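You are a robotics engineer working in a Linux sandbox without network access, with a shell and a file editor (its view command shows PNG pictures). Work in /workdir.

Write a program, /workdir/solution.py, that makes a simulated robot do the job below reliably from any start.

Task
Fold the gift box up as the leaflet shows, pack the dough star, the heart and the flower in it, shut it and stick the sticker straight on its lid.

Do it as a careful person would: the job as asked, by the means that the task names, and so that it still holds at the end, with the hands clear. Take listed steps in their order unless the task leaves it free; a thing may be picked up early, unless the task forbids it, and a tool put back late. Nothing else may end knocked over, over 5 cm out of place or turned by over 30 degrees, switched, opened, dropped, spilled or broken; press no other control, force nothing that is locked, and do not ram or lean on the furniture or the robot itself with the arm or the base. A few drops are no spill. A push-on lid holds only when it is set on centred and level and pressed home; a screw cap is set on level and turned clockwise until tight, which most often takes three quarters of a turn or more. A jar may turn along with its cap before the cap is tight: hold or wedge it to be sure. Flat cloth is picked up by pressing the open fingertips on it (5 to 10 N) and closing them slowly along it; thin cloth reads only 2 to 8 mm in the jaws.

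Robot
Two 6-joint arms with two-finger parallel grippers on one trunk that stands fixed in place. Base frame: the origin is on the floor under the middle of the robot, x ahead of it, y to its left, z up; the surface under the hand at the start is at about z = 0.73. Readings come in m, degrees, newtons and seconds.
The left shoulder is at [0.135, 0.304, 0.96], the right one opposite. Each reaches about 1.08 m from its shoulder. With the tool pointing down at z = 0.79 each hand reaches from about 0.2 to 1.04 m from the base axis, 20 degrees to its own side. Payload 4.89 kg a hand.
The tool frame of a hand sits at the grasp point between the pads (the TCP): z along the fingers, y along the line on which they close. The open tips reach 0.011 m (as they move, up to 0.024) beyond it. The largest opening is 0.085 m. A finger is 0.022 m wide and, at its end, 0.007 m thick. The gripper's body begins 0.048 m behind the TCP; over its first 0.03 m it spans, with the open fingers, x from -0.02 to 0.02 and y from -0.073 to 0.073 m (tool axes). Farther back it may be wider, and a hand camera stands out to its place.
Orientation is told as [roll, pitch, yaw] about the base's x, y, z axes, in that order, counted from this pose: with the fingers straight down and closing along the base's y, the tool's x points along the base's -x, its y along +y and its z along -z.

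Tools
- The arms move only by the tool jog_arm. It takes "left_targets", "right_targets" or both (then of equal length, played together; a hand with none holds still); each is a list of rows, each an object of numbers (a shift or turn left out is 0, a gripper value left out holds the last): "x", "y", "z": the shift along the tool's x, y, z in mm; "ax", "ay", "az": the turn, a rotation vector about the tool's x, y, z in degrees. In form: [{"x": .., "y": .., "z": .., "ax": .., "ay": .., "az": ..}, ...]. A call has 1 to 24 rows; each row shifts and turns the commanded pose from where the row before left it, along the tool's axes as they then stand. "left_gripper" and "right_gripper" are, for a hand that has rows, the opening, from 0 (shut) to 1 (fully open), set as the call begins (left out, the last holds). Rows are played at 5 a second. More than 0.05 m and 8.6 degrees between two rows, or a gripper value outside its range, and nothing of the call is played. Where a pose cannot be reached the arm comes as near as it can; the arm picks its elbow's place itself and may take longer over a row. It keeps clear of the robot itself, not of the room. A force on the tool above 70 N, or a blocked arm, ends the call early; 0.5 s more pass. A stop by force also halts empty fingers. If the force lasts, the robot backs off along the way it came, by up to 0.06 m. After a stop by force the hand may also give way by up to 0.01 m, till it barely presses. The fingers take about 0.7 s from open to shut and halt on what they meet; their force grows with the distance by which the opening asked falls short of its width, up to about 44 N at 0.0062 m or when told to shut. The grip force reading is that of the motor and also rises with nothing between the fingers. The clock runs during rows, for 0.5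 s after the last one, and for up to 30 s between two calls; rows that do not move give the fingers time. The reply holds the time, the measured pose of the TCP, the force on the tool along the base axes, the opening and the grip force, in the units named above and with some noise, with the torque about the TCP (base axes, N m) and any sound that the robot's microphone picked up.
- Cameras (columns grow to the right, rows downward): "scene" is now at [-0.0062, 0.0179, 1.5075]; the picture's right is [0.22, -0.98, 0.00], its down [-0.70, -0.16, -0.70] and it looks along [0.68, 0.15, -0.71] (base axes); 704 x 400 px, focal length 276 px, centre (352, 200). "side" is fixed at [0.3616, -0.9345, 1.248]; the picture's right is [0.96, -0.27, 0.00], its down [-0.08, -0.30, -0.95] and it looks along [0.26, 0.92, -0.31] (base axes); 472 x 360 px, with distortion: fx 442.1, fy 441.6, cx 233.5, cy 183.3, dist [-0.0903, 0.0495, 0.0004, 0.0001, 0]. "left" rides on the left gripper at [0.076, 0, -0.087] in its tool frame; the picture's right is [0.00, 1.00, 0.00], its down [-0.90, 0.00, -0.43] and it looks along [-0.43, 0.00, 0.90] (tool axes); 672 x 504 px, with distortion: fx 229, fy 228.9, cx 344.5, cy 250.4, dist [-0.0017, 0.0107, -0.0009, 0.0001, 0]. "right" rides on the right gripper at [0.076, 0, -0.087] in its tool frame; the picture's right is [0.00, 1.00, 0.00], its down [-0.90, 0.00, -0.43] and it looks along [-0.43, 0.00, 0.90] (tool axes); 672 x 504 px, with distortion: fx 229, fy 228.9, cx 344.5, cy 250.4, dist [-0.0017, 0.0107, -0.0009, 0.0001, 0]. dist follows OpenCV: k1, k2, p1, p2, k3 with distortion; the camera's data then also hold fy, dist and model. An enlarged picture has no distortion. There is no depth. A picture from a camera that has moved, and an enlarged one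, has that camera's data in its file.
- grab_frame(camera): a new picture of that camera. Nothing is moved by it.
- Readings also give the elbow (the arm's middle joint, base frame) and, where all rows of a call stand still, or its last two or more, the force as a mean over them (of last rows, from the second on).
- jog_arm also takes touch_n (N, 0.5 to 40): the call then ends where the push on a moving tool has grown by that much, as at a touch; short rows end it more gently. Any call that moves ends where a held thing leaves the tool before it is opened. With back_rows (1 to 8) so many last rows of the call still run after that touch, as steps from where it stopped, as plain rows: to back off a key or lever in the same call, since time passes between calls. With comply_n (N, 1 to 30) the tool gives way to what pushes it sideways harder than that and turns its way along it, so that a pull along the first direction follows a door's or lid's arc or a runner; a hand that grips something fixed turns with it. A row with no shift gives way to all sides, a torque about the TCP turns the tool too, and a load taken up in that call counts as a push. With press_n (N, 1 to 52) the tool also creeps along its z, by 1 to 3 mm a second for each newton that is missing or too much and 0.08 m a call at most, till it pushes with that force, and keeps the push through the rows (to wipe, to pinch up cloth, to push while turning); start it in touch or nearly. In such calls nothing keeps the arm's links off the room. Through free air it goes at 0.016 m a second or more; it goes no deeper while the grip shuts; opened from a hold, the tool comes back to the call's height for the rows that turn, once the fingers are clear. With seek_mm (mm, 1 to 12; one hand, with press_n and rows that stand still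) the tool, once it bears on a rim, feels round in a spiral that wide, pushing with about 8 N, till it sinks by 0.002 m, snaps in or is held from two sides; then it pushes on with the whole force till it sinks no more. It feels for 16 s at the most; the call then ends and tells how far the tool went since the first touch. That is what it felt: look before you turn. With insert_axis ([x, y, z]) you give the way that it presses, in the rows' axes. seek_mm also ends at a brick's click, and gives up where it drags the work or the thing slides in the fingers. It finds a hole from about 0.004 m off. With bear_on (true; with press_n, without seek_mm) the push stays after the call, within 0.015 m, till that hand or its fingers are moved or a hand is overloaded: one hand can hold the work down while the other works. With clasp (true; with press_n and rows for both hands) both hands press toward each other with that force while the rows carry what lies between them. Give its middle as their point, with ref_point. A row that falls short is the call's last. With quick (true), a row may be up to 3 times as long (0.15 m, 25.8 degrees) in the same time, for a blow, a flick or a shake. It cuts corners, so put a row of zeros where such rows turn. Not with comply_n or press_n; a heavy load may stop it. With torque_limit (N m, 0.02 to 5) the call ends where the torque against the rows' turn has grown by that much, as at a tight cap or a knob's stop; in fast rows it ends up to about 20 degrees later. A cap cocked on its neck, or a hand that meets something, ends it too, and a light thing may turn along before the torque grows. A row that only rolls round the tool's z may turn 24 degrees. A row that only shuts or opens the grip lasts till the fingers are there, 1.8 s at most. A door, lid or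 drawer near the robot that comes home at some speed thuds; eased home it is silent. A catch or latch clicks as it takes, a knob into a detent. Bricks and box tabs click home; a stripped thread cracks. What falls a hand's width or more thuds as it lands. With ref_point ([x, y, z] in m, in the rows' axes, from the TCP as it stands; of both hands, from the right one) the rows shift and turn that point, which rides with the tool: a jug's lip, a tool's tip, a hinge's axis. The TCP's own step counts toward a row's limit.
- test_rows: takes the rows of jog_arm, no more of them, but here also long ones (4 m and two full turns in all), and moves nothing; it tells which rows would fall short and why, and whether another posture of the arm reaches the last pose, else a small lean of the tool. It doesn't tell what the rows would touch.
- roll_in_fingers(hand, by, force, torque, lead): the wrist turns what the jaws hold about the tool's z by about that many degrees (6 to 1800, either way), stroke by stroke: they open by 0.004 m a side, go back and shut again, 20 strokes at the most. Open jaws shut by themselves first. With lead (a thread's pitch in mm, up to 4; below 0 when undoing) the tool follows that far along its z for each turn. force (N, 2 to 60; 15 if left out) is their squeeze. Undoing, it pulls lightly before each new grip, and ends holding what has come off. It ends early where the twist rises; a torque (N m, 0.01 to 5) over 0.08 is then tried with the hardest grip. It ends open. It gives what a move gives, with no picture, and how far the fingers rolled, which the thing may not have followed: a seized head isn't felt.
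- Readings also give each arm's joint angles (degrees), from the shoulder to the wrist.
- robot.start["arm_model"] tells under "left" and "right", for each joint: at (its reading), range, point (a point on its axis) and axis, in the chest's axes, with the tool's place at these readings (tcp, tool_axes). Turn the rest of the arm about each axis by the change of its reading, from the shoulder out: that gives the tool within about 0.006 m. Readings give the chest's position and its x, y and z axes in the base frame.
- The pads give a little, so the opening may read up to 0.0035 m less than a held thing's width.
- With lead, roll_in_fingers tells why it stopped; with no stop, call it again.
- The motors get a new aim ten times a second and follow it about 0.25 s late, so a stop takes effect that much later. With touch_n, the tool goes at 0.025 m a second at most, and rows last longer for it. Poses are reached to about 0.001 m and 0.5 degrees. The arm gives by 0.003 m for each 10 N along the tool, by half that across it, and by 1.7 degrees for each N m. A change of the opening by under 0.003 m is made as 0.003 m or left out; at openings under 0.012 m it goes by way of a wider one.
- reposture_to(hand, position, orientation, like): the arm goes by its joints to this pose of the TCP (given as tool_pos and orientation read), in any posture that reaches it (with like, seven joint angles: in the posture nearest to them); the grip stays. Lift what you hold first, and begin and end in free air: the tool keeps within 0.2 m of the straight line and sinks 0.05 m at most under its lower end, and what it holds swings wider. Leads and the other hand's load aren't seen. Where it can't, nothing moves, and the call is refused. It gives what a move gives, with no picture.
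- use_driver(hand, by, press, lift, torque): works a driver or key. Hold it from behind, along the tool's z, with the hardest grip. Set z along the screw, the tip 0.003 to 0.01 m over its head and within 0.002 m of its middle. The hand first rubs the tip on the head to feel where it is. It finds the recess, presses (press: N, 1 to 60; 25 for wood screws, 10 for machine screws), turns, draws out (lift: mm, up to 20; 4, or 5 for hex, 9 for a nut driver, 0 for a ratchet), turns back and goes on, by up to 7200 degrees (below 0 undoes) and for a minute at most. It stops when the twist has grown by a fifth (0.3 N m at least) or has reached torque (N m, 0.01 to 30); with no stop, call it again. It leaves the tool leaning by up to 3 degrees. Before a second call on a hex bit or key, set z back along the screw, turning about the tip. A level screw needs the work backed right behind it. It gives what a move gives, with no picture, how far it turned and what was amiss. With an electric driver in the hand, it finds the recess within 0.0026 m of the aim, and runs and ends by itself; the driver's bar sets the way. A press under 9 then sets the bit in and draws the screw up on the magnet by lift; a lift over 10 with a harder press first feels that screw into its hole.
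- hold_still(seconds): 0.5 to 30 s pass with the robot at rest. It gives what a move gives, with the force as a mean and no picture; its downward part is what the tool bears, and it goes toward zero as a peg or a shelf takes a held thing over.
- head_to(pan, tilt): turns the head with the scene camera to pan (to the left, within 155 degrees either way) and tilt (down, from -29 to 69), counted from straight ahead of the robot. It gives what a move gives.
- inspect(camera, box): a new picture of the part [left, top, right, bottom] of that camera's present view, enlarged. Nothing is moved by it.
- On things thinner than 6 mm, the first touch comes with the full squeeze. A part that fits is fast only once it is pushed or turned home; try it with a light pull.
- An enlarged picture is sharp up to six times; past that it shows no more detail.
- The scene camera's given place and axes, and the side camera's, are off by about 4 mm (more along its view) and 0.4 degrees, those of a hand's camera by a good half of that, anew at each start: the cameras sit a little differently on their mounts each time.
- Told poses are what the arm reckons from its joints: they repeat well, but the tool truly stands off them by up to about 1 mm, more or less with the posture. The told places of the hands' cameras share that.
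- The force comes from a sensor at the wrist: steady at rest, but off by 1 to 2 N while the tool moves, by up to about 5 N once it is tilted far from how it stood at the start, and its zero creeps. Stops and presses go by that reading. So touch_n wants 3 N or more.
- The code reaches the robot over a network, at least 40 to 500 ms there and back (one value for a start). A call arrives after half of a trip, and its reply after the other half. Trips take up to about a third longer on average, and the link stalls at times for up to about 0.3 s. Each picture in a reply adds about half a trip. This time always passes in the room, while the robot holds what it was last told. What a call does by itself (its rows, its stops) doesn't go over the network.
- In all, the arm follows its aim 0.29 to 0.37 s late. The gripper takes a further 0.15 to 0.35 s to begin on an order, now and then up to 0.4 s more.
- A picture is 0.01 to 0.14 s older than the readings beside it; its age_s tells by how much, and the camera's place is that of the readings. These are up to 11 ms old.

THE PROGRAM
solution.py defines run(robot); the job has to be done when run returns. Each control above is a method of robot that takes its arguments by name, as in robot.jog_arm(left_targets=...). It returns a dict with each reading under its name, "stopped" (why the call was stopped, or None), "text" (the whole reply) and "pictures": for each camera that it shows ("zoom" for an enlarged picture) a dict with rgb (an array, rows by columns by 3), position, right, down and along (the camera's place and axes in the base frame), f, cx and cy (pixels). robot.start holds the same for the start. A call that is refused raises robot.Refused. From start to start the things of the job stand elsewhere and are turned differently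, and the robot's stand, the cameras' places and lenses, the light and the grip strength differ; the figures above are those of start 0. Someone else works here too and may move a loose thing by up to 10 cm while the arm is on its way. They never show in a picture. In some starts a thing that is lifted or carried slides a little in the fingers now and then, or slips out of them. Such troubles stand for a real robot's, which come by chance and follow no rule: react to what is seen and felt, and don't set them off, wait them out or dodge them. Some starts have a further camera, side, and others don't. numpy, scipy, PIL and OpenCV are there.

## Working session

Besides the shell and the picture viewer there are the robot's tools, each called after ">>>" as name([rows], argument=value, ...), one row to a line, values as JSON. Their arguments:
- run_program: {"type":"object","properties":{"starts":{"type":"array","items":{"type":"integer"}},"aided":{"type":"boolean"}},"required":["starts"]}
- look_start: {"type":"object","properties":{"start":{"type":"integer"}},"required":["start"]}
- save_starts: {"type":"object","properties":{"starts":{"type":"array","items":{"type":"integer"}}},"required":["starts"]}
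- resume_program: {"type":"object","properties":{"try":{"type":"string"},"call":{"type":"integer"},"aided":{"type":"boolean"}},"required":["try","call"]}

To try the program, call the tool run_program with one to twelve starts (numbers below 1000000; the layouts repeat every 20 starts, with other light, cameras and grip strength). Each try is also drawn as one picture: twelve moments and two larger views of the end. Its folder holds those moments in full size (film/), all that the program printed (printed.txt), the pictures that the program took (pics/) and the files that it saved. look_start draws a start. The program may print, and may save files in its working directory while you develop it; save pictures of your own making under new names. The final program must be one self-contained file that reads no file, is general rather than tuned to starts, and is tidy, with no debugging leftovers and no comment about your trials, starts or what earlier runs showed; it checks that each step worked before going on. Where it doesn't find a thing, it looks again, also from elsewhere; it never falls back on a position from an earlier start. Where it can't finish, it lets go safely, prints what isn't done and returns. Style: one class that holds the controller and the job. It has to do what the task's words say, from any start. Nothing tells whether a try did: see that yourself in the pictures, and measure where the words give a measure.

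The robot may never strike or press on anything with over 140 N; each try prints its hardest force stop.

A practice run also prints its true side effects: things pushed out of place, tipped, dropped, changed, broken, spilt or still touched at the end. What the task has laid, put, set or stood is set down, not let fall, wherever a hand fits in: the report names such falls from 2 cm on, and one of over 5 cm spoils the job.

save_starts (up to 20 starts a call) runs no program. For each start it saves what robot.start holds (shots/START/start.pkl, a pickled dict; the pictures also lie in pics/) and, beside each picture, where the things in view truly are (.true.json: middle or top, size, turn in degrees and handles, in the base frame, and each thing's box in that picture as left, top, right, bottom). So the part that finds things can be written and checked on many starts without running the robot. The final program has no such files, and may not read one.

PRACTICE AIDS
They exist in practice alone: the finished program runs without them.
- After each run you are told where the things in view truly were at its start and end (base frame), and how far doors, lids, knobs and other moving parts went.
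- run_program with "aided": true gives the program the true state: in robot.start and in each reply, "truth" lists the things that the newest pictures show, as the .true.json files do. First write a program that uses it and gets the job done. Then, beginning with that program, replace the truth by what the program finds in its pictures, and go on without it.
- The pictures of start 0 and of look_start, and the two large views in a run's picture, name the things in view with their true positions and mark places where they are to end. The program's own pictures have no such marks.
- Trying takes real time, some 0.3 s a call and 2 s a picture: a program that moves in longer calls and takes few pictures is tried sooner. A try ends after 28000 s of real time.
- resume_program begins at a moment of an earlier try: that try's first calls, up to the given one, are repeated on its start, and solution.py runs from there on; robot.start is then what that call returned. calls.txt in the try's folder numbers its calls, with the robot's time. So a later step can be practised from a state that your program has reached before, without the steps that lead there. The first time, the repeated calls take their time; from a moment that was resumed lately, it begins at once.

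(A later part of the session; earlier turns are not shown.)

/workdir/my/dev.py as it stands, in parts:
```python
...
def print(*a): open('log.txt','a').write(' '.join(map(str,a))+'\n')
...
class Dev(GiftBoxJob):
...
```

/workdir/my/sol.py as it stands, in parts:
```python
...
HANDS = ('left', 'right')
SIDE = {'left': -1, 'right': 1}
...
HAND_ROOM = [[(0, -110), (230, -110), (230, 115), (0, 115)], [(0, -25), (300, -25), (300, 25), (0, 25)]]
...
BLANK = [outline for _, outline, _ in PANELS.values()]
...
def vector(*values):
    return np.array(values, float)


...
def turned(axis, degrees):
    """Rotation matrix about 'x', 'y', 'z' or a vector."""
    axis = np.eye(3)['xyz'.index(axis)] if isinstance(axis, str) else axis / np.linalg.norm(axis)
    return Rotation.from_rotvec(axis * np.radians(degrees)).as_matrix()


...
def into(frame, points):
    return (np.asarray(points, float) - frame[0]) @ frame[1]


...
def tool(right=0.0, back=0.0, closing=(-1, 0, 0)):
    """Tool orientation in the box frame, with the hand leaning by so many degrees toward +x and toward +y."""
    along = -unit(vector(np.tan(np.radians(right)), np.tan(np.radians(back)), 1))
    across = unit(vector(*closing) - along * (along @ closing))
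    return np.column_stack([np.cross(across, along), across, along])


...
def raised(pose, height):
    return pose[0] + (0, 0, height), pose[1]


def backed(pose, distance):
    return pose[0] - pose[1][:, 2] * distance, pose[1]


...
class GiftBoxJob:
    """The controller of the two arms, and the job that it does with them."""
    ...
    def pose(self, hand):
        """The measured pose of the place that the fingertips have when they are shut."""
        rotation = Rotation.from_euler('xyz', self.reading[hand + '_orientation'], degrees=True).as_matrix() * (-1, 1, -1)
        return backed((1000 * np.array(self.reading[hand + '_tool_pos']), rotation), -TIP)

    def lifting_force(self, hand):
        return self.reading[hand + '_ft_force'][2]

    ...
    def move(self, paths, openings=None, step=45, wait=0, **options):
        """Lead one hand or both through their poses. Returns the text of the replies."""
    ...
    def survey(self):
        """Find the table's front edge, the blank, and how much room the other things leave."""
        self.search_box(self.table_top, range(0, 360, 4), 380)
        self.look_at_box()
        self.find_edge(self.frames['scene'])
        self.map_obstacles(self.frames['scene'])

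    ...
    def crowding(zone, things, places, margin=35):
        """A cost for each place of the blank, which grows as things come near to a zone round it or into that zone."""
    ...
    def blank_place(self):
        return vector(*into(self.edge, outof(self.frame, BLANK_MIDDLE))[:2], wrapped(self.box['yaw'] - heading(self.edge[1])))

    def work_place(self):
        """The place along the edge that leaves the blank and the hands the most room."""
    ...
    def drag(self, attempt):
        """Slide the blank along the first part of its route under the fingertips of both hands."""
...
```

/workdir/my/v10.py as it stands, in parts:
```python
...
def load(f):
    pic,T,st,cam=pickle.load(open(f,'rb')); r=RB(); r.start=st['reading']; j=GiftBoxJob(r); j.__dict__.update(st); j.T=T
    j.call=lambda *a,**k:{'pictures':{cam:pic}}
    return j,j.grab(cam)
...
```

>>> run_program(starts=[52,32,11,6])

```text
start 52: the program ran to its end; ended at 116 s after 45 calls; force stops 0; side effects: none; picture: runs/081_start52/film.png
truly, at the start (base frame, m): gift box middle [0.632, -0.092, 0.731], turned 54.0 degrees; dough star middle [0.821, 0.26, 0.739], turned 106.0 degrees; gift box inside top [0.628, -0.09, 0.733], turned 54.0 degrees; heart middle [0.667, 0.266, 0.739], turned -159.0 degrees; flower middle [0.598, 0.192, 0.739], turned 103.0 degrees; sticker middle [0.622, -0.387, 0.805], turned -59.0 degrees; gift box left inner wall middle [0.526, -0.235, 0.731], turned to 0.0 degrees (shut 90.0, open 0.0); gift box left wall top middle [0.544, -0.21, 0.731], turned to 0.0 degrees (shut 90.0, open 0.0); dough bead middle [0.66, 0.435, 0.748], turned 90.0 degrees; gift box left outer wall middle [0.563, -0.185, 0.731], turned to -0.0 degrees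 (shut 90.0, open 0.0); sticker feeder middle [0.673, -0.356, 0.767], turned -59.0 degrees; gift box left front ear middle [0.633, -0.229, 0.731], turned to -0.0 degrees (shut 90.0, open 0.0); tail knob middle [0.76, 0.435, 0.747], turned -90.0 degrees; gift box left back ear middle [0.5, -0.131, 0.731], turned to 0.0 degrees (shut 90.0, open 0.0); leg piece middle [0.579, 0.449, 0.735], turned 25.0 degrees; gift box front wall middle [0.699, -0.142, 0.731], turned to 0.0 degrees (shut 90.0, open 0.0)
truly, at the end (base frame, m): gift box middle [0.537, -0.039, 0.732], turned -88.0 degrees; dough star middle [0.821, 0.26, 0.739], turned 106.0 degrees; gift box inside top [0.541, -0.039, 0.733], turned -88.0 degrees; heart middle [0.667, 0.266, 0.739], turned -159.0 degrees; flower middle [0.599, 0.194, 0.739], turned 106.0 degrees; sticker middle [0.622, -0.387, 0.805], turned -59.0 degrees; dough bead middle [0.58, 0.55, 0.748], turned 90.0 degrees; dough bead middle [0.57, 0.64, 0.748], turned 90.0 degrees; black round brick middle [0.568, -0.539, 0.742], turned 90.0 degrees; yellow two-by-three brick middle [0.579, -0.597, 0.742], turned 90.0 degrees; black round brick middle [0.567, -0.487, 0.742], turned -92.0 degrees; white two-by-two brick middle [0.643, -0.591, 0.742], turned 90.0 degrees; leg piece middle [0.579, 0.449, 0.735], turned 25.0 degrees; yellow two-by-four brick middle [0.643, -0.515, 0.742], turned -92.0 degrees; leg piece middle [0.579, 0.742, 0.735], turned -20.0 degrees; dough bead middle [0.66, 0.435, 0.748], turned 90.0 degrees
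truly, parts that move: gift box left inner wall turns from 90 (shut) to 0 (open) degrees: 0 at the start, 0 to 0 on the way, 0 at the end; gift box left wall top turns from 90 (shut) to 0 (open) degrees: 0 at the start, 0 to 0 on the way, -0 at the end; gift box left outer wall turns from 90 (shut) to 0 (open) degrees: -0 at the start, -0 to 0.1 on the way, 0 at the end; gift box left front ear turns from 90 (shut) to 0 (open) degrees: -0 at the start, -0 to 0.1 on the way, 0.1 at the end; gift box left back ear turns from 90 (shut) to 0 (open) degrees: 0 at the start, 0 to 0.1 on the way, 0.1 at the end; gift box front wall turns from 90 (shut) to 0 (open) degrees: 0 at the start, 0 to 0.1 on the way, 0.1 at the end; gift box right lid wing turns from 90 (shut) to 0 (open) degrees: 0 at the start, 0 to 0.3 on the way, 0.3 at the end; gift box lid turns from 90 (shut) to 0 (open) degrees: -0 at the start, -0 to -0 on the way, -0 at the end

start 32: the program ran to its end; ended at 146 s after 52 calls; force stops 0; side effects: none; picture: runs/081_start32/film.png
truly, at the start (base frame, m): gift box middle [0.632, -0.092, 0.731], turned 54.0 degrees; dough star middle [0.821, 0.26, 0.739], turned 106.0 degrees; gift box inside top [0.628, -0.09, 0.733], turned 54.0 degrees; heart middle [0.667, 0.266, 0.739], turned -159.0 degrees; flower middle [0.598, 0.192, 0.739], turned 103.0 degrees; sticker middle [0.622, -0.387, 0.805], turned -59.0 degrees; sticker feeder middle [0.673, -0.356, 0.767], turned -59.0 degrees; gift box left front ear middle [0.633, -0.229, 0.731], turned to -0.0 degrees (shut 90.0, open 0.0); gift box left inner wall middle [0.526, -0.235, 0.731], turned to 0.0 degrees (shut 90.0, open 0.0); gift box left wall top middle [0.544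, -0.21, 0.731], turned to 0.0 degrees (shut 90.0, open 0.0); gift box left outer wall middle [0.563, -0.185, 0.731], turned to -0.0 degrees (shut 90.0, open 0.0); gift box front wall middle [0.699, -0.142, 0.731], turned to 0.0 degrees (shut 90.0, open 0.0); gift box left back ear middle [0.5, -0.131, 0.731], turned to 0.0 degrees (shut 90.0, open 0.0); black round brick middle [0.567, -0.487, 0.742], turned -92.0 degrees; yellow two-by-four brick middle [0.643, -0.515, 0.742], turned -92.0 degrees; yellow two-by-two brick middle [0.705, -0.496, 0.742], turned 94.0 degrees
truly, at the end (base frame, m): gift box middle [0.542, -0.037, 0.732], turned -90.0 degrees; dough star middle [0.821, 0.26, 0.739], turned 106.0 degrees; gift box inside top [0.546, -0.037, 0.733], turned -90.0 degrees; heart middle [0.667, 0.266, 0.739], turned -159.0 degrees; flower middle [0.598, 0.192, 0.739], turned 103.0 degrees; sticker middle [0.622, -0.387, 0.805], turned -59.0 degrees; dough bead middle [0.58, 0.55, 0.748], turned 90.0 degrees; dough bead middle [0.57, 0.64, 0.748], turned 90.0 degrees; black round brick middle [0.568, -0.539, 0.742], turned 90.0 degrees; yellow two-by-three brick middle [0.579, -0.597, 0.742], turned 90.0 degrees; black round brick middle [0.567, -0.487, 0.742], turned -92.0 degrees; white two-by-two brick middle [0.643, -0.591, 0.742], turned 90.0 degrees; yellow two-by-four brick middle [0.643, -0.515, 0.742], turned -92.0 degrees; leg piece middle [0.579, 0.449, 0.735], turned 25.0 degrees; leg piece middle [0.579, 0.742, 0.735], turned -20.0 degrees; dough bead middle [0.66, 0.435, 0.748], turned 90.0 degrees
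truly, parts that move: gift box left front ear turns from 90 (shut) to 0 (open) degrees: -0 at the start, -0 to 0.1 on the way, 0.1 at the end; gift box left inner wall turns from 90 (shut) to 0 (open) degrees: 0 at the start, 0 to 0.2 on the way, 0.2 at the end; gift box left wall top turns from 90 (shut) to 0 (open) degrees: 0 at the start, -0.2 to 0 on the way, -0.2 at the end; gift box left outer wall turns from 90 (shut) to 0 (open) degrees: -0 at the start, -0 to 0.1 on the way, -0 at the end; gift box front wall turns from 90 (shut) to 0 (open) degrees: 0 at the start, 0 to 0.1 on the way, 0.1 at the end; gift box left back ear turns from 90 (shut) to 0 (open) degrees: 0 at the start, 0 to 0.2 on the way, 0.2 at the end; gift box tuck flap turns from 90 (shut) to 0 (open) degrees: -0 at the start, -0 to 0.4 on the way, 0.4 at the end; gift box lid turns from 90 (shut) to 0 (open) degrees: -0 at the start, -0 to -0 on the way, -0 at the end

start 11: the program ran to its end; ended at 75 s after 31 calls; force stops 1, the hardest at 70 N; side effects: none; picture: runs/081_start11/film.png
truly, at the start (base frame, m): gift box middle [0.529, 0.006, 0.731], turned -147.0 degrees; dough star middle [0.695, 0.384, 0.739], turned -159.0 degrees; gift box inside top [0.531, 0.003, 0.733], turned -147.0 degrees; heart middle [0.437, 0.209, 0.739], turned -143.0 degrees; flower middle [0.577, 0.302, 0.739], turned 152.0 degrees; sticker middle [0.535, -0.294, 0.805], turned -125.0 degrees; dough bead middle [0.56, 0.485, 0.748], turned 90.0 degrees; tail knob middle [0.66, 0.485, 0.747], turned -90.0 degrees; leg piece middle [0.479, 0.499, 0.735], turned 25.0 degrees; dough bead middle [0.48, 0.6, 0.748], turned 90.0 degrees; gift box back wall middle [0.575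, -0.065, 0.731], turned to -0.0 degrees (shut 90.0, open 0.0); gift box lid middle [0.619, -0.134, 0.731], turned to -0.0 degrees (shut 90.0, open 0.0); gift box right back ear middle [0.482, -0.123, 0.731], turned to 0.0 degrees (shut 90.0, open 0.0); gift box right lid wing middle [0.538, -0.187, 0.731], turned to 0.0 degrees (shut 90.0, open 0.0); gift box right outer wall middle [0.431, -0.057, 0.731], turned to -0.0 degrees (shut 90.0, open 0.0); gift box left back ear middle [0.666, -0.004, 0.731], turned to 0.0 degrees (shut 90.0, open 0.0)
truly, at the end (base frame, m): gift box middle [0.445, -0.014, 0.732], turned -90.0 degrees; dough star middle [0.695, 0.384, 0.739], turned -159.0 degrees; gift box inside top [0.449, -0.014, 0.733], turned -90.0 degrees; heart middle [0.439, 0.215, 0.739], turned -147.0 degrees; flower middle [0.577, 0.302, 0.739], turned 152.0 degrees; sticker middle [0.535, -0.294, 0.805], turned -125.0 degrees; dough bead middle [0.48, 0.6, 0.748], turned 90.0 degrees; yellow two-by-three brick middle [0.479, -0.547, 0.742], turned 90.0 degrees; white two-by-two brick middle [0.543, -0.541, 0.742], turned 90.0 degrees; black round brick middle [0.468, -0.489, 0.742], turned 90.0 degrees; dough bead middle [0.47, 0.69, 0.748], turned 90.0 degrees; leg piece middle [0.479, 0.499, 0.735], turned 25.0 degrees; dough bead middle [0.56, 0.485, 0.748], turned 90.0 degrees; yellow two-by-four brick middle [0.543, -0.465, 0.742], turned -92.0 degrees; red two-by-three brick middle [0.604, -0.516, 0.742], turned 90.0 degrees; black round brick middle [0.467, -0.437, 0.742], turned -92.0 degrees
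truly, parts that move: gift box back wall turns from 90 (shut) to 0 (open) degrees: -0 at the start, -0 to -0 on the way, -0 at the end; gift box lid turns from 90 (shut) to 0 (open) degrees: -0 at the start, -0 to -0 on the way, 0 at the end; gift box right back ear turns from 90 (shut) to 0 (open) degrees: 0 at the start, 0 to 0.5 on the way, 0.5 at the end; gift box right lid wing turns from 90 (shut) to 0 (open) degrees: 0 at the start, 0 to 0.5 on the way, 0.5 at the end; gift box right outer wall turns from 90 (shut) to 0 (open) degrees: -0 at the start, -0 to -0 on the way, -0 at the end; gift box left back ear turns from 90 (shut) to 0 (open) degrees: 0 at the start, 0 to 0.1 on the way, 0.1 at the end; gift box left outer wall turns from 90 (shut) to 0 (open) degrees: -0 at the start, -0 to -0 on the way, -0 at the end; gift box left front ear turns from 90 (shut) to 0 (open) degrees: -0 at the start, -0 to -0 on the way, 0 at the end

start 6: the program ran to its end; ended at 19 s after 10 calls; force stops 0; side effects: none; picture: runs/081_start6/film.png
truly, at the start (base frame, m): gift box middle [0.647, 0.108, 0.731], turned -88.0 degrees; dough star middle [0.707, 0.415, 0.739], turned -74.0 degrees; gift box inside top [0.651, 0.108, 0.733], turned -88.0 degrees; heart middle [0.941, 0.302, 0.739], turned 13.0 degrees; flower middle [0.788, 0.349, 0.739], turned 74.0 degrees; sticker middle [0.783, -0.228, 0.805], turned -83.0 degrees; gift box left inner wall middle [0.641, 0.285, 0.731], turned to 0.0 degrees (shut 90.0, open 0.0); gift box right inner wall middle [0.653, -0.069, 0.731], turned to 0.0 degrees (shut 90.0, open 0.0); gift box left wall top middle [0.642, 0.255, 0.731], turned to 0.0 degrees (shut 90.0, open 0.0); gift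 box right front ear middle [0.568, -0.005, 0.731], turned to -0.0 degrees (shut 90.0, open 0.0); gift box right wall top middle [0.652, -0.039, 0.731], turned to 0.0 degrees (shut 90.0, open 0.0); gift box left outer wall middle [0.643, 0.224, 0.731], turned to -0.0 degrees (shut 90.0, open 0.0); gift box right outer wall middle [0.651, -0.008, 0.731], turned to -0.0 degrees (shut 90.0, open 0.0); gift box left front ear middle [0.56, 0.215, 0.731], turned to -0.0 degrees (shut 90.0, open 0.0); leg piece middle [0.679, 0.549, 0.735], turned 25.0 degrees; gift box left back ear middle [0.726, 0.221, 0.731], turned to 0.0 degrees (shut 90.0, open 0.0)
truly, at the end (base frame, m): gift box middle [0.641, 0.096, 0.732], turned -90.0 degrees; dough star middle [0.707, 0.415, 0.739], turned -74.0 degrees; gift box inside top [0.645, 0.096, 0.733], turned -90.0 degrees; heart middle [0.941, 0.302, 0.739], turned 13.0 degrees; flower middle [0.788, 0.349, 0.739], turned 74.0 degrees; sticker middle [0.783, -0.228, 0.805], turned -83.0 degrees; dough bead middle [0.68, 0.65, 0.748], turned 90.0 degrees; leg piece middle [0.679, 0.549, 0.735], turned 25.0 degrees; yellow two-by-three brick middle [0.679, -0.497, 0.742], turned 90.0 degrees; black round brick middle [0.668, -0.439, 0.742], turned 90.0 degrees; dough bead middle [0.67, 0.74, 0.748], turned 90.0 degrees; black round brick middle [0.667, -0.387, 0.742], turned -92.0 degrees; dough bead middle [0.76, 0.535, 0.748], turned 90.0 degrees; white two-by-two brick middle [0.743, -0.491, 0.742], turned 90.0 degrees; yellow two-by-four brick middle [0.743, -0.415, 0.742], turned -92.0 degrees
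truly, parts that move: gift box left inner wall turns from 90 (shut) to 0 (open) degrees: 0 at the start, 0 to 0.2 on the way, 0.2 at the end; gift box right inner wall turns from 90 (shut) to 0 (open) degrees: 0 at the start, 0 to 0.2 on the way, 0.2 at the end; gift box left wall top turns from 90 (shut) to 0 (open) degrees: 0 at the start, -0.1 to 0 on the way, -0.1 at the end; gift box right front ear turns from 90 (shut) to 0 (open) degrees: -0 at the start, -0 to -0 on the way, 0 at the end; gift box right wall top turns from 90 (shut) to 0 (open) degrees: 0 at the start, -0.2 to 0 on the way, -0.2 at the end; gift box left outer wall turns from 90 (shut) to 0 (open) degrees: -0 at the start, -0 to -0 on the way, -0 at the end; gift box right outer wall turns from 90 (shut) to 0 (open) degrees: -0 at the start, -0 to -0 on the way, -0 at the end; gift box left front ear turns from 90 (shut) to 0 (open) degrees: -0 at the start, -0 to -0 on the way, 0 at the end
```

```bash
cd /workdir; my/d; my/l 52 | grep "drag:73[69]" | cut -c1-200
```

```text
081_start6 drags 1 ['end #10 t=19 ']
081_start11 drags 4 ['end #31 t=75 ']
   #7 drag:739 L(-46.1,-46.5,4.2) F(0.9,0.8,3.5) o10.0 R(23.3,135.6,2.9) F(-1.1,-0.6,1.4) o0.0 stopped in row 5 (left hand): the force on the tool passed its limit at 70 N (the readings are from after the stop); the commanded pose
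081_start32 drags 7 ['end #52 t=145 ']
081_start52 drags 6 ['end #45 t=115 ']
   #6 drag:736 L(49.8,195.1,3.1) F(-0.1,2.8,9.4) o0.0 R(-19.7,-83.9,3.2) F(-1.5,2.0,9.3) o0.0 
   #7 drag:739 L(92.5,182.2,3.1) F(-3.1,1.9,9.2) o0.0 R(-93.0,-35.4,3.1) F(3.1,-2.4,8.5) o0.0 
   #13 drag:736 L(20.1,195.1,3.0) F(-1.3,3.5,9.2) o0.0 R(-19.7,-84.1,3.0) F(-1.9,0.4,9.8) o0.0 
   #14 drag:739 L(79.5,177.0,2.8) F(-3.7,2.9,10.7) o0.0 R(-94.9,-44.2,3.3) F(2.1,-2.4,9.1) o0.0 
   #20 drag:736 L(-20.0,196.1,3.1) F(-0.6,3.2,8.7) o0.0 R(19.7,-83.5,3.0) F(-2.6,0.2,9.0) o0.0 
   #21 drag:739 L(39.7,194.4,2.9) F(-3.9,2.7,9.4) o0.0 R(-66.6,-66.6,3.1) F(3.3,-2.1,8.2) o0.0 
   #27 drag:736 L(-48.1,195.8,3.0) F(2.8,0.6,7.7) o0.0 R(49.2,-84.4,3.3) F(-2.1,-1.0,9.7) o0.0 
   #28 drag:739 L(9.5,204.4,2.9) F(-4.7,0.1,10.1) o0.0 R(-35.8,-88.8,3.3) F(4.0,-0.5,8.5) o0.0 
   #34 drag:736 L(-50.6,195.3,3.1) F(-2.7,-0.4,8.0) o0.0 R(49.3,-29.9,3.0) F(-1.3,-1.6,9.1) o0.0 
   #35 drag:739 L(18.8,200.8,3.1) F(-5.8,1.1,10.2) o0.0 R(-7.5,-43.0,3.2) F(3.6,-3.1,9.5) o0.0 
   #41 drag:736 L(-50.2,194.5,3.1) F(-3.4,-2.6,9.0) o0.0 R(170.2,-0.3,3.0) F(0.1,-2.5,9.2) o0.0 
   #42 drag:739 L(34.0,238.1,3.1) F(-3.9,-1.2,6.7) o0.0 R(124.7,-40.7,3.1) F(4.2,1.6,8.2) o0.0 
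```

```bash
cd /workdir; cat > my/x.py <<'E'

def run(robot):
    j=Dev(robot); j.box.update(x=537,y=-105,yaw=-21); rng=np.random.default_rng(1)
    base={h:raised(j.pose(h),-2.6) for h in HANDS}
    for rnd in range(3):
      for lean,tilt in ((10,0),(10,4),(20,0)):
        home={h:(base[h][0]+(0,0,7*np.sin(np.radians(lean))-1.2+11*np.sin(np.radians(tilt))),turned('z',-90)@tool(SIDE[h]*lean,tilt)) for h in HANDS}
        def reset():
            j.aim={h:j.pose(h) for h in HANDS}
            j.move({h:[raised(j.aim[h],10),raised(home[h],12)] for h in HANDS},dict.fromkeys(HANDS,0),wait=2)
            j.aim={h:j.pose(h) for h in HANDS}
            j.move({h:[home[h]] for h in HANDS},step=7,wait=1)
        reset(); out=[]
        for rep in range(3):
            P={h:[] for h in HANDS}
            for k in range(6):
                d=vector(*rng.uniform(-14,14,2),0); a=rng.uniform(-4,4)
                for h in HANDS: P[h]+=[(home[h][0]+s*d,turned('z',s*a)@home[h][1]) for s in (1,0,-1,0)]
            try: j.move(P,step=45); out.append(f"{j.lifting_force('left'):.0f}/{j.lifting_force('right'):.0f}")
            except RuntimeError as e:
                out.append('STOP'+str(e)[31:44]); reset()
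        print('RES',lean,tilt,*out)
E
my/mk x
```

```text
(no output)
```

>>> resume_program(try="073_start52", call=34)

```text
start 52: the program ran to its end; ended at 263 s after 45 calls; force stops 0; side effects: home box front is still touched; home box left dust is still touched; picture: runs/082_start52/film.png
truly, at the start (base frame, m): gift box middle [0.632, -0.092, 0.731], turned 54.0 degrees; dough star middle [0.821, 0.26, 0.739], turned 106.0 degrees; gift box inside top [0.628, -0.09, 0.733], turned 54.0 degrees; heart middle [0.667, 0.266, 0.739], turned -159.0 degrees; flower middle [0.598, 0.192, 0.739], turned 103.0 degrees; sticker middle [0.622, -0.387, 0.805], turned -59.0 degrees; gift box left inner wall middle [0.526, -0.235, 0.731], turned to 0.0 degrees (shut 90.0, open 0.0); gift box left wall top middle [0.544, -0.21, 0.731], turned to 0.0 degrees (shut 90.0, open 0.0); dough bead middle [0.66, 0.435, 0.748], turned 90.0 degrees; gift box left outer wall middle [0.563, -0.185, 0.731], turned to -0.0 degrees (shut 90.0, open 0.0); sticker feeder middle [0.673, -0.356, 0.767], turned -59.0 degrees; gift box left front ear middle [0.633, -0.229, 0.731], turned to -0.0 degrees (shut 90.0, open 0.0); tail knob middle [0.76, 0.435, 0.747], turned -90.0 degrees; gift box left back ear middle [0.5, -0.131, 0.731], turned to 0.0 degrees (shut 90.0, open 0.0); leg piece middle [0.579, 0.449, 0.735], turned 25.0 degrees; gift box front wall middle [0.699, -0.142, 0.731], turned to 0.0 degrees (shut 90.0, open 0.0)
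truly, at the end (base frame, m): gift box middle [0.622, -0.084, 0.732], turned -19.0 degrees; dough star middle [0.821, 0.26, 0.739], turned 106.0 degrees; gift box inside top [0.624, -0.08, 0.733], turned -19.0 degrees; heart middle [0.667, 0.266, 0.739], turned -159.0 degrees; flower middle [0.6, 0.214, 0.739], turned 112.0 degrees; gift box front wall middle [0.595, -0.163, 0.731], turned to 0.0 degrees (shut 90.0, open 0.0); gift box left lid wing middle [0.586, 0.106, 0.731], turned to -0.1 degrees (shut 90.0, open 0.0); gift box left back ear middle [0.546, 0.03, 0.732], turned to 0.7 degrees (shut 90.0, open 0.0); gift box left front ear middle [0.492, -0.126, 0.732], turned to 0.9 degrees (shut 90.0, open 0.0); gift box lid middle [0.677, 0.073, 0.732], turned to 0.0 degrees (shut 90.0, open 0.0); gift box left outer wall middle [0.513, -0.046, 0.732], turned to 0.1 degrees (shut 90.0, open 0.0); gift box right front ear middle [0.699, -0.198, 0.732], turned to 0.5 degrees (shut 90.0, open 0.0); gift box back wall middle [0.65, -0.005, 0.732], turned to -0.0 degrees (shut 90.0, open 0.0); gift box tuck flap middle [0.703, 0.148, 0.732], turned to 0.8 degrees (shut 90.0, open 0.0); gift box left wall top middle [0.484, -0.036, 0.732], turned to -0.1 degrees (shut 90.0, open 0.0); gift box right outer wall middle [0.732, -0.122, 0.732], turned to 0.0 degrees (shut 90.0, open 0.0)
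truly, parts that move: gift box left inner wall turns from 90 (shut) to 0 (open) degrees: 0 at the start, 0 to 0 on the way, 0 at the end; gift box left wall top turns from 90 (shut) to 0 (open) degrees: 0 at the start, -0.1 to 0 on the way, -0.1 at the end; gift box left outer wall turns from 90 (shut) to 0 (open) degrees: -0 at the start, -0 to 0.1 on the way, 0.1 at the end; gift box left front ear turns from 90 (shut) to 0 (open) degrees: -0 at the start, -0 to 0.9 on the way, 0.9 at the end; gift box left back ear turns from 90 (shut) to 0 (open) degrees: 0 at the start, 0 to 0.9 on the way, 0.7 at the end; gift box front wall turns from 90 (shut) to 0 (open) degrees: 0 at the start, 0 to 0.7 on the way, 0 at the end; gift box left lid wing turns from 90 (shut) to 0 (open) degrees: 0.4 at the start, -0.1 to 1.4 on the way, -0.1 at the end; gift box lid turns from 90 (shut) to 0 (open) degrees: -0 at the start, -0 to 0.1 on the way, 0 at the end
```

```bash
cd /workdir; my/l | cut -c1-150
```

```text
== 082_start52
RES 10 0 8/9 9/10 8/10
RES 10 4 8/7 7/6 8/6
RES 20 0 6/7 8/8 8/10
RES 10 0 9/8 10/8 11/10
RES 10 4 7/7 6/8 8/9
RES 20 0 6/9 7/9 6/10
RES 10 0 8/8 8/9 8/10
RES 10 4 6/9 8/8 8/8
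RES 20 0 6/6 7/6 7/6
```

```bash
cd /workdir; ls runs/081_start11/*.pkl | head -5; grep "drag:" runs/081_start11/log.txt | head -4 | cut -c1-200; cat > /tmp/rows.py <<'E'
import sys,pickle,numpy as np,json
sys.path.insert(0,'/workdir/my')
from sol import *
d='/workdir/runs/081_start11/'
import glob
P=[pickle.load(open(f,'rb')) for f in sorted(glob.glob(d+'p00[12]*.pkl'))]
class Rb:
    Refused=KeyError
    start=P[0][2]['reading']
    def grab_frame(s,camera): return {'pictures':{camera:P[0][0]}}
    def inspect(s,**k): return {'pictures':{'zoom':P[1][0]}}
    def jog_arm(s,**k):
        calls.append(k); return {'text':'','stopped':None}
calls=[]
j=GiftBoxJob(Rb()); j.survey(); print(j.blank_place(),j.work_place(),j.edge)
om=j.move
def mv(paths,*a,**k):
    if k.get('touch_n')==4: j.reading=dict(j.reading,**{h+'_tool_pos':list(backed(raised(j.aim[h],-21.5),24)[0]/1000) for h in HANDS},**{h+'_orientation':list(Rotation.from_matrix(j.aim[h][1]*(-1,1,-1)).as_euler('xyz',degrees=True)) for h in HANDS})
    print({h:[into(j.frame,p[0]).round(0).tolist() for p in ps[:3]] for h,ps in paths.items()})
    return om(paths,*a,**k)
j.move=mv; calls.clear(); j.drag(0)
k=calls[3]; print(len(calls),len(k['left_targets']),k['left_targets'][:2])
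open('/tmp/rows.json','w').write(json.dumps(k))
E
python3 /tmp/rows.py
```

```text
runs/081_start11/p001_brinblantabl.pkl
runs/081_start11/p002_brinblantabl.pkl
runs/081_start11/p003_brinblantabl.pkl
runs/081_start11/p004_brinblantabl.pkl
runs/081_start11/p005_brinblantabl.pkl
   #4 drag:731 L(-50.6,-30.4,24.1) F(-1.1,0.3,0.2) o0.0 R(48.9,140.3,25.2) F(-0.1,-0.0,0.1) o0.0 
   #5 drag:732 L(-50.7,-30.3,3.3) F(-0.8,0.2,1.8) o0.0 
   #6 drag:736 L(-50.7,-30.1,2.8) F(-1.3,-3.2,9.7) o0.0 R(50.1,139.8,2.2) F(3.1,-1.8,9.8) o0.0 
   #7 drag:739 L(-46.1,-46.5,4.2) F(0.9,0.8,3.5) o10.0 R(23.3,135.6,2.9) F(-1.1,-0.6,1.4) o0.0 stopped in row 5 (left hand): the force on the tool passed its limit at 70 N (the readings are from after
[ 39.96468145 193.81163075 -57.16037222] [ 29.96468145 131.           0.        ] (array([ 3.68000000e+02, -7.37188088e-14,  7.30000000e+02]), array([[ 2.22044605e-16,  1.00000000e+00,  0.00000000e+00],
       [-1.00000000e+00,  2.22044605e-16,  0.00000000e+00],
       [ 0.00000000e+00,  0.00000000e+00,  1.00000000e+00]]))
{'left': [[-50.0, -30.0, 130.0], [-50.0, -30.0, 25.0]], 'right': [[50.0, 140.0, 130.0], [50.0, 140.0, 25.0]]}
{'left': [[-50.0, -30.0, -15.0]]}
{'left': [[-50.0, -30.0, -1.0]], 'right': [[50.0, 140.0, -1.0]]}
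{'left': [[-50.0, -30.0, -1.0], [-47.0, -44.0, -1.0], [-43.0, -56.0, -1.0]], 'right': [[50.0, 140.0, -1.0], [31.0, 137.0, -1.0], [12.0, 133.0, -1.0]]}
4 9 [{'x': 0.0, 'y': 0.0, 'z': 0.0, 'ax': 0.0, 'ay': 1.99752429054707e-18, 'az': -3.5221742704398304e-19}, {'x': 5.086301508882373, 'y': 5.1059047563912126, 'z': -0.9003087694794529, 'ax': 0.0, 'ay': -0.6203621544045567, 'az': -3.5182486078534354}]
```

```bash
cd /workdir; python3 - <<'E'
import json
k=json.load(open('/tmp/rows.json'))
open('solution.py','w').write('''
import numpy as np
K=%r
def run(robot):
    f=open('log.txt','w')
    def show(r,tag):
        t=robot.grab_frame(camera='side' if 0 else 'scene')['truth']; t=t if isinstance(t,list) else t['things']
        f.write(tag+' '+str(r.get('stopped'))[:70]+' '+' '.join(f"{h[0]} {r[h+'_tool_pos']} F{r[h+'_ft_force']} T{r[h+'_ft_torque']} o{r[h+'_opening']}" for h in ('left','right'))+str([(e['centre'],e['yaw']) for e in t if e['name']=='gift box'])+'\\n')
    show(robot.start,'start')
    for i in range(1,5):
        for q in range(2):
            r=robot.jog_arm(**{h:[{a:v/2 for a,v in K[h][i].items()},{'x':0.0},{'x':0.0}] for h in ('left_targets','right_targets')},touch_n=35)
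            show(r,f'{i}.{q}')
            if r['stopped'] or np.linalg.norm(r['left_ft_force'])>25:
                robot.inspect(camera='left',box=[260,230,430,360]); return
'''%k)
E
```

```text
(no output)
```

>>> resume_program(try="081_start11", call=6, aided=true)

```text
start 11: the program ran to its end; ended at 24 s after 17 calls; force stops 0; side effects: home box is still touched; home box lid is still touched; picture: runs/083_start11/film.png
truly, at the start (base frame, m): gift box middle [0.529, 0.006, 0.731], turned -147.0 degrees; dough star middle [0.695, 0.384, 0.739], turned -159.0 degrees; gift box inside top [0.531, 0.003, 0.733], turned -147.0 degrees; heart middle [0.437, 0.209, 0.739], turned -143.0 degrees; flower middle [0.577, 0.302, 0.739], turned 152.0 degrees; sticker middle [0.535, -0.294, 0.805], turned -125.0 degrees; dough bead middle [0.56, 0.485, 0.748], turned 90.0 degrees; tail knob middle [0.66, 0.485, 0.747], turned -90.0 degrees; leg piece middle [0.479, 0.499, 0.735], turned 25.0 degrees; dough bead middle [0.48, 0.6, 0.748], turned 90.0 degrees; gift box back wall middle [0.575, -0.065, 0.731], turned to -0.0 degrees (shut 90.0, open 0.0); gift box lid middle [0.619, -0.134, 0.731], turned to -0.0 degrees (shut 90.0, open 0.0); gift box right back ear middle [0.482, -0.123, 0.731], turned to 0.0 degrees (shut 90.0, open 0.0); gift box right lid wing middle [0.538, -0.187, 0.731], turned to 0.0 degrees (shut 90.0, open 0.0); gift box right outer wall middle [0.431, -0.057, 0.731], turned to -0.0 degrees (shut 90.0, open 0.0); gift box left back ear middle [0.666, -0.004, 0.731], turned to 0.0 degrees (shut 90.0, open 0.0)
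truly, at the end (base frame, m): gift box middle [0.526, 0.017, 0.731], turned -138.0 degrees; dough star middle [0.695, 0.384, 0.739], turned -159.0 degrees; gift box inside top [0.528, 0.015, 0.733], turned -138.0 degrees; heart middle [0.437, 0.209, 0.739], turned -143.0 degrees; flower middle [0.577, 0.302, 0.739], turned 152.0 degrees; sticker middle [0.535, -0.294, 0.805], turned -125.0 degrees; gift box lid middle [0.638, -0.105, 0.731], turned to 0.0 degrees (shut 90.0, open 0.0); gift box right lid wing middle [0.567, -0.172, 0.732], turned to 0.6 degrees (shut 90.0, open 0.0); gift box front wall middle [0.469, 0.079, 0.732], turned to 0.1 degrees (shut 90.0, open 0.0); gift box back wall middle [0.582, -0.045, 0.731], turned to -0.0 degrees (shut 90.0, open 0.0); gift box left front ear middle [0.551, 0.153, 0.732], turned to 0.0 degrees (shut 90.0, open 0.0); gift box left outer wall middle [0.611, 0.096, 0.732], turned to 0.1 degrees (shut 90.0, open 0.0); gift box right back ear middle [0.5, -0.118, 0.732], turned to 1.0 degrees (shut 90.0, open 0.0); gift box left wall top middle [0.634, 0.117, 0.732], turned to -0.0 degrees (shut 90.0, open 0.0); gift box tuck flap middle [0.691, -0.163, 0.732], turned to 0.1 degrees (shut 90.0, open 0.0); gift box left inner wall middle [0.656, 0.137, 0.732], turned to -0.0 degrees (shut 90.0, open 0.0)
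truly, parts that move: gift box back wall turns from 90 (shut) to 0 (open) degrees: -0 at the start, -0 to -0 on the way, -0 at the end; gift box lid turns from 90 (shut) to 0 (open) degrees: -0 at the start, -0 to -0 on the way, 0 at the end; gift box right back ear turns from 90 (shut) to 0 (open) degrees: 0 at the start, 0 to 1 on the way, 1 at the end; gift box right lid wing turns from 90 (shut) to 0 (open) degrees: 0 at the start, 0 to 0.6 on the way, 0.6 at the end; gift box right outer wall turns from 90 (shut) to 0 (open) degrees: -0 at the start, -0 to -0 on the way, -0 at the end; gift box left back ear turns from 90 (shut) to 0 (open) degrees: 0 at the start, 0 to 0 on the way, 0 at the end; gift box left outer wall turns from 90 (shut) to 0 (open) degrees: -0 at the start, -0 to 0.2 on the way, 0.1 at the end; gift box left front ear turns from 90 (shut) to 0 (open) degrees: -0 at the start, -0 to -0 on the way, 0 at the end
```

```bash
cd /workdir; my/l; grep look runs/081_start11/log.txt | head -3
```

```text
== 083_start11
start None l [0.5579, 0.0631, 0.7563] F[-0.7, 3.4, 9.7] T[-0.01, 0.15, -0.03] o0.0 r [0.5656, -0.1424, 0.7558] F[-3.6, -0.2, 9.8] T[-0.04, 0.14, -0.01] o0.0[([0.529, 0.006, 0.731], -147.0)]
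1.0 None l [0.5561, 0.0648, 0.7565] F[1.8, -1.3, 9.0] T[-0.01, 0.07, -0.03] o0.0 r [0.5692, -0.1404, 0.7556] F[-3.9, -3.6, 10.5] T[-0.01, 0.04, -0.05] o0.0[([0.529, 0.007, 0.731], -146.0)]
1.1 None l [0.5538, 0.0672, 0.7564] F[3.2, -1.0, 8.4] T[-0.02, 0.05, -0.04] o0.0 r [0.5729, -0.1371, 0.7557] F[-3.3, -2.9, 9.7] T[-0.11, 0.12, 0.0] o0.0[([0.528, 0.008, 0.731], -145.0)]
2.0 None l [0.5512, 0.0695, 0.7565] F[3.8, 0.1, 8.6] T[0.05, 0.09, -0.06] o0.0 r [0.5768, -0.1339, 0.7559] F[-4.3, -3.6, 11.6] T[-0.04, 0.09, -0.02] o0.0[([0.528, 0.01, 0.731], -144.0)]
2.1 None l [0.5484, 0.0718, 0.7563] F[1.8, -0.6, 9.0] T[-0.07, 0.08, -0.05] o0.0 r [0.5807, -0.1304, 0.7558] F[-3.8, -3.7, 11.3] T[-0.04, 0.17, 0.03] o0.0[([0.527, 0.011, 0.731], -142.0)]
3.0 None l [0.5456, 0.0741, 0.7563] F[3.0, -1.5, 8.7] T[0.0, 0.06, 0.0] o0.0 r [0.5841, -0.1271, 0.7558] F[-3.4, -3.6, 10.5] T[-0.01, 0.11, 0.03] o0.0[([0.527, 0.013, 0.731], -141.0)]
3.1 None l [0.5431, 0.076, 0.7566] F[3.7, -0.7, 8.3] T[-0.03, 0.1, -0.03] o0.0 r [0.5881, -0.1239, 0.7557] F[-4.2, -3.1, 11.2] T[-0.08, 0.07, 0.0] o0.0[([0.526, 0.014, 0.731], -140.0)]
4.0 None l [0.5406, 0.0781, 0.7564] F[3.0, -0.4, 9.0] T[0.02, 0.01, -0.02] o0.0 r [0.5909, -0.1197, 0.7558] F[-4.2, -3.1, 11.5] T[-0.02, 0.11, -0.03] o0.0[([0.526, 0.016, 0.731], -139.0)]
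4.1 None l [0.5383, 0.0803, 0.7563] F[3.2, -0.9, 8.8] T[-0.01, 0.02, -0.02] o0.0 r [0.5943, -0.1163, 0.7555] F[-3.7, -3.3, 11.3] T[-0.04, 0.11, -0.04] o0.0[([0.526, 0.017, 0.731], -138.0)]
  look q0.87 mv(-2.3,0.1,-1.2)   | 
  look q0.87 mv(3.4,-2.0,1.6)   | 
  look q0.89 mv(2.6,-0.5,-0.5)   | 
```

```bash
cd /workdir; cat > my/x.py <<'E'

def run(robot):
    j=Dev(robot); j.box.update(x=537,y=-105,yaw=-21); rng=np.random.default_rng(1)
    base={h:raised(j.pose(h),-2.6) for h in HANDS}
    for rnd in range(4):
      for tilt in (0,3):
        home={h:(base[h][0]+(0,0,8*np.sin(np.radians(tilt))),turned('y',tilt)@base[h][1]) for h in HANDS}
        def reset():
            j.aim={h:j.pose(h) for h in HANDS}
            j.move({h:[raised(j.aim[h],10),raised(home[h],12)] for h in HANDS},dict.fromkeys(HANDS,0),wait=2)
            j.aim={h:j.pose(h) for h in HANDS}
            j.move({h:[home[h]] for h in HANDS},step=7,wait=1)
        reset(); out=[]
        for rep in range(4):
            P={h:[] for h in HANDS}
            for k in range(3):
                d=rng.uniform(8,16); a=rng.uniform(0,4); s2=rng.choice([1,-0.7])
                for h in HANDS: P[h]+=[(home[h][0]+(s*d*(1 if h=='left' else s2),0,0),turned('z',-s*a)@home[h][1]) for s in (1,1,1,1,0,0,0,0)]
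            try: j.move(P,step=45); out.append(f"{j.lifting_force('left'):.0f}/{j.lifting_force('right'):.0f}")
            except RuntimeError as e:
                out.append('STOP'+str(e)[31:44]); reset()
        print('RES',tilt,*out)
E
my/mk x
```

```text
(no output)
```

>>> resume_program(try="073_start52", call=34)

```text
start 52: the program ran to its end; ended at 287 s after 48 calls; force stops 0; side effects: home box is still touched; home box front is still touched; home box left dust is still touched; picture: runs/084_start52/film.png
truly, at the start (base frame, m): gift box middle [0.632, -0.092, 0.731], turned 54.0 degrees; dough star middle [0.821, 0.26, 0.739], turned 106.0 degrees; gift box inside top [0.628, -0.09, 0.733], turned 54.0 degrees; heart middle [0.667, 0.266, 0.739], turned -159.0 degrees; flower middle [0.598, 0.192, 0.739], turned 103.0 degrees; sticker middle [0.622, -0.387, 0.805], turned -59.0 degrees; gift box left inner wall middle [0.526, -0.235, 0.731], turned to 0.0 degrees (shut 90.0, open 0.0); gift box left wall top middle [0.544, -0.21, 0.731], turned to 0.0 degrees (shut 90.0, open 0.0); dough bead middle [0.66, 0.435, 0.748], turned 90.0 degrees; gift box left outer wall middle [0.563, -0.185, 0.731], turned to -0.0 degrees (shut 90.0, open 0.0); sticker feeder middle [0.673, -0.356, 0.767], turned -59.0 degrees; gift box left front ear middle [0.633, -0.229, 0.731], turned to -0.0 degrees (shut 90.0, open 0.0); tail knob middle [0.76, 0.435, 0.747], turned -90.0 degrees; gift box left back ear middle [0.5, -0.131, 0.731], turned to 0.0 degrees (shut 90.0, open 0.0); leg piece middle [0.579, 0.449, 0.735], turned 25.0 degrees; gift box front wall middle [0.699, -0.142, 0.731], turned to 0.0 degrees (shut 90.0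, open 0.0)
truly, at the end (base frame, m): gift box middle [0.589, -0.093, 0.731], turned -26.0 degrees; dough star middle [0.821, 0.26, 0.739], turned 106.0 degrees; gift box inside top [0.591, -0.089, 0.733], turned -26.0 degrees; heart middle [0.667, 0.266, 0.739], turned -159.0 degrees; flower middle [0.598, 0.194, 0.739], turned 103.0 degrees; sticker middle [0.622, -0.387, 0.805], turned -59.0 degrees; gift box left lid wing middle [0.576, 0.101, 0.731], turned to -0.0 degrees (shut 90.0, open 0.0); gift box front wall middle [0.553, -0.168, 0.732], turned to 0.2 degrees (shut 90.0, open 0.0); gift box left back ear middle [0.527, 0.03, 0.732], turned to 0.6 degrees (shut 90.0, open 0.0); gift box right front ear middle [0.652, -0.215, 0.732], turned to 0.4 degrees (shut 90.0, open 0.0); gift box lid middle [0.663, 0.057, 0.731], turned to 0.0 degrees (shut 90.0, open 0.0); gift box right outer wall middle [0.694, -0.144, 0.732], turned to 0.0 degrees (shut 90.0, open 0.0); gift box left front ear middle [0.455, -0.119, 0.732], turned to 0.5 degrees (shut 90.0, open 0.0); gift box tuck flap middle [0.697, 0.128, 0.732], turned to 0.6 degrees (shut 90.0, open 0.0); gift box back wall middle [0.626, -0.017, 0.732], turned to -0.0 degrees (shut 90.0, open 0.0); gift box left outer wall middle [0.485, -0.042, 0.732], turned to 0.1 degrees (shut 90.0, open 0.0)
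truly, parts that move: gift box left inner wall turns from 90 (shut) to 0 (open) degrees: 0 at the start, 0 to 0 on the way, 0 at the end; gift box left wall top turns from 90 (shut) to 0 (open) degrees: 0 at the start, 0 to 0 on the way, 0 at the end; gift box left outer wall turns from 90 (shut) to 0 (open) degrees: -0 at the start, -0 to 0.1 on the way, 0.1 at the end; gift box left front ear turns from 90 (shut) to 0 (open) degrees: -0 at the start, -0 to 0.5 on the way, 0.5 at the end; gift box left back ear turns from 90 (shut) to 0 (open) degrees: 0 at the start, 0 to 0.7 on the way, 0.6 at the end; gift box front wall turns from 90 (shut) to 0 (open) degrees: 0 at the start, 0 to 0.3 on the way, 0.2 at the end; gift box left lid wing turns from 90 (shut) to 0 (open) degrees: 0.4 at the start, -0.1 to 1.4 on the way, -0 at the end; gift box lid turns from 90 (shut) to 0 (open) degrees: -0 at the start, -0 to 0.1 on the way, 0 at the end
```

```bash
cd /workdir; my/l | cut -c1-150
```

```text
== 084_start52
RES 0 5/8 5/9 6/8 6/7
RES 3 5/7 6/8 6/8 6/8
RES 0 6/9 6/9 6/8 7/8
RES 3 7/6 6/7 6/8 6/7
RES 0 5/7 6/10 6/11 6/11
RES 3 4/7 5/8 5/8 5/6
RES 0 5/9 6/9 6/10 7/9
RES 3 5/8 6/7 6/6 6/10
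```

```bash
cd /workdir; : > my/x.py; for f in runs/06[3-9]*/log.txt runs/07*/log.txt; do sed -n '/^\[2\]/,/^\[5\]/p' $f | grep look | tr '\n' ' ' | grep -o "back [0-9-]*/[0-9-]*" | tr '\n' ' '; echo; done 2>/dev/null | grep back | head -40; python3 - <<'E'
import pickle,glob
v=[]
for f in sorted(glob.glob('/workdir/runs/0[5-7]*/state4.pkl')):
    try: b=pickle.load(open(f,'rb'))['box']; v.append((round(b['back']),round(b.get('rock',0))))
    except Exception as e: pass
print(v)
E
```

```text
back -1/20 back 54/54 
back -0/21 back 53/54 
back -0/20 back 53/54 
back -0/20 back 54/55 
back -0/20 back 54/54 
back -1/20 back 55/55 
back -1/20 back 53/54 
back -1/20 back 52/51 
back -0/20 back 52/52 
back -0/20 back 54/55 
back -0/20 back 51/52 
back -0/21 back 54/55 
back -1/20 back 54/55 
back -0/20 
back -1/20 
back -1/20 back 52/52 
[(18, 0), (19, 0), (20, 0), (20, 0), (20, 2), (20, 2), (19, 2), (20, 2), (19, 1), (20, 0), (0, 19), (19, 1), (20, 2), (20, 2), (19, 2), (19, 0), (19, 2), (19, 0), (20, 0), (19, 0), (19, 0), (19, 1), (20, 2), (19, 2), (19, 0), (19, 0), (19, 0), (19, 0), (19, 0), (19, 0), (19, 0), (19, 0), (19, 2), (20, 2), (20, 0), (19, 0), (20, 2), (19, 0), (19, 0), (19, 2), (20, 0), (20, 2), (20, 2), (19, 2), (20, 2), (20, 1), (17, 0), (20, 0)]
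```

```bash
cd /workdir; my/mk final; cat > /tmp/w.py <<'E'
import sys,pickle,glob,numpy as np
sys.path.insert(0,'/workdir/my')
import sol
from sol import *
Z=[[(-130,228),(-60,228),(-60,256),(-130,256)]]
OLD=sol.FINGER_ROOM
last={}
for f in sorted(glob.glob('/workdir/runs/0[5-8]*/state1.pkl')): last[int(f.split('start')[1].split('/')[0])%20]=f
for k,f in sorted(last.items()):
    j=GiftBoxJob.__new__(GiftBoxJob); j.__dict__.update(pickle.load(open(f,'rb'))); o=f'{k:2d} {f[14:26]}'
    for zone in (OLD,OLD+Z,Z):
        sol.FINGER_ROOM=zone; p=j.work_place()[None]
        c=lambda z,t: 200*(1-np.sqrt(j.crowding(z,t,p,200)[0]))
        o+=f' | x{p[0,0]:5.0f} lidfinger{c(Z,j.low_things):4.0f} blank{c(BLANK,j.low_things):4.0f} hand{c(HAND_ROOM,j.tall_things):4.0f}'
    print(o)
E
python3 /tmp/w.py
```

```text
 0 066_start20/ | x -102 lidfinger 178 blank  56 hand  54 | x -102 lidfinger 178 blank  56 hand  54 | x -102 lidfinger 178 blank  56 hand  54
 1 067_start21/ | x   53 lidfinger 160 blank  54 hand  64 | x   53 lidfinger 160 blank  54 hand  64 | x   53 lidfinger 160 blank  54 hand  64
 2 067_start22/ | x -102 lidfinger 175 blank  60 hand  65 | x -102 lidfinger 175 blank  60 hand  65 | x -102 lidfinger 175 blank  60 hand  65
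 3 066_start23/ | x  -34 lidfinger  98 blank  92 hand 174 | x  -34 lidfinger  98 blank  92 hand 174 | x  -34 lidfinger  98 blank  92 hand 174
 4 067_start24/ | x -102 lidfinger  16 blank  34 hand 141 | x  -52 lidfinger  31 blank  79 hand 102 | x  -52 lidfinger  31 blank  79 hand 102
 5 067_start25/ | x  -69 lidfinger  74 blank  76 hand  80 | x  -69 lidfinger  74 blank  76 hand  80 | x  -69 lidfinger  74 blank  76 hand  80
 6 081_start6/s | x -102 lidfinger  78 blank  87 hand  54 | x -102 lidfinger  78 blank  87 hand  54 | x -102 lidfinger  78 blank  87 hand  54
 7 066_start27/ | x  -32 lidfinger  16 blank  32 hand  52 | x  -17 lidfinger  32 blank  46 hand  36 | x  -17 lidfinger  32 blank  46 hand  36
 8 067_start28/ | x -100 lidfinger 181 blank 105 hand  61 | x -100 lidfinger 181 blank 105 hand  61 | x -100 lidfinger 181 blank 105 hand  61
 9 066_start29/ | x  -99 lidfinger 118 blank  68 hand  93 | x  -99 lidfinger 118 blank  68 hand  93 | x  -99 lidfinger 118 blank  68 hand  93
10 067_start30/ | x  -31 lidfinger 109 blank  75 hand  37 | x  -31 lidfinger 109 blank  75 hand  37 | x  -31 lidfinger 109 blank  75 hand  37
11 081_start11/ | x   19 lidfinger 156 blank  16 hand  22 | x   19 lidfinger 156 blank  16 hand  22 | x    9 lidfinger 156 blank   4 hand  29
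12 081_start52/ | x   31 lidfinger 154 blank  11 hand  30 | x   31 lidfinger 154 blank  11 hand  30 | x   31 lidfinger 154 blank  11 hand  30
13 069_start33/ | x   90 lidfinger 125 blank  50 hand  44 | x   90 lidfinger 125 blank  50 hand  44 | x   90 lidfinger 125 blank  50 hand  44
14 055_start14/ | x   -1 lidfinger  78 blank  36 hand  34 | x   -1 lidfinger  78 blank  36 hand  34 | x   -6 lidfinger  74 blank  32 hand  38
15 061_start15/ | x   77 lidfinger 121 blank  72 hand 104 | x   77 lidfinger 121 blank  72 hand 104 | x   77 lidfinger 121 blank  72 hand 104
16 058_start16/ | x -102 lidfinger 122 blank  43 hand  60 | x -102 lidfinger 122 blank  43 hand  60 | x -102 lidfinger 122 blank  43 hand  60
17 066_start37/ | x  -60 lidfinger   4 blank  32 hand  44 | x  -50 lidfinger   9 blank  37 hand  36 | x  -50 lidfinger   9 blank  37 hand  36
18 061_start38/ | x  -33 lidfinger 112 blank  50 hand  40 | x  -33 lidfinger 112 blank  50 hand  40 | x  -33 lidfinger 112 blank  50 hand  40
19 058_start19/ | x -113 lidfinger 111 blank  88 hand  35 | x -113 lidfinger 111 blank  88 hand  35 | x -113 lidfinger 111 blank  88 hand  35
```

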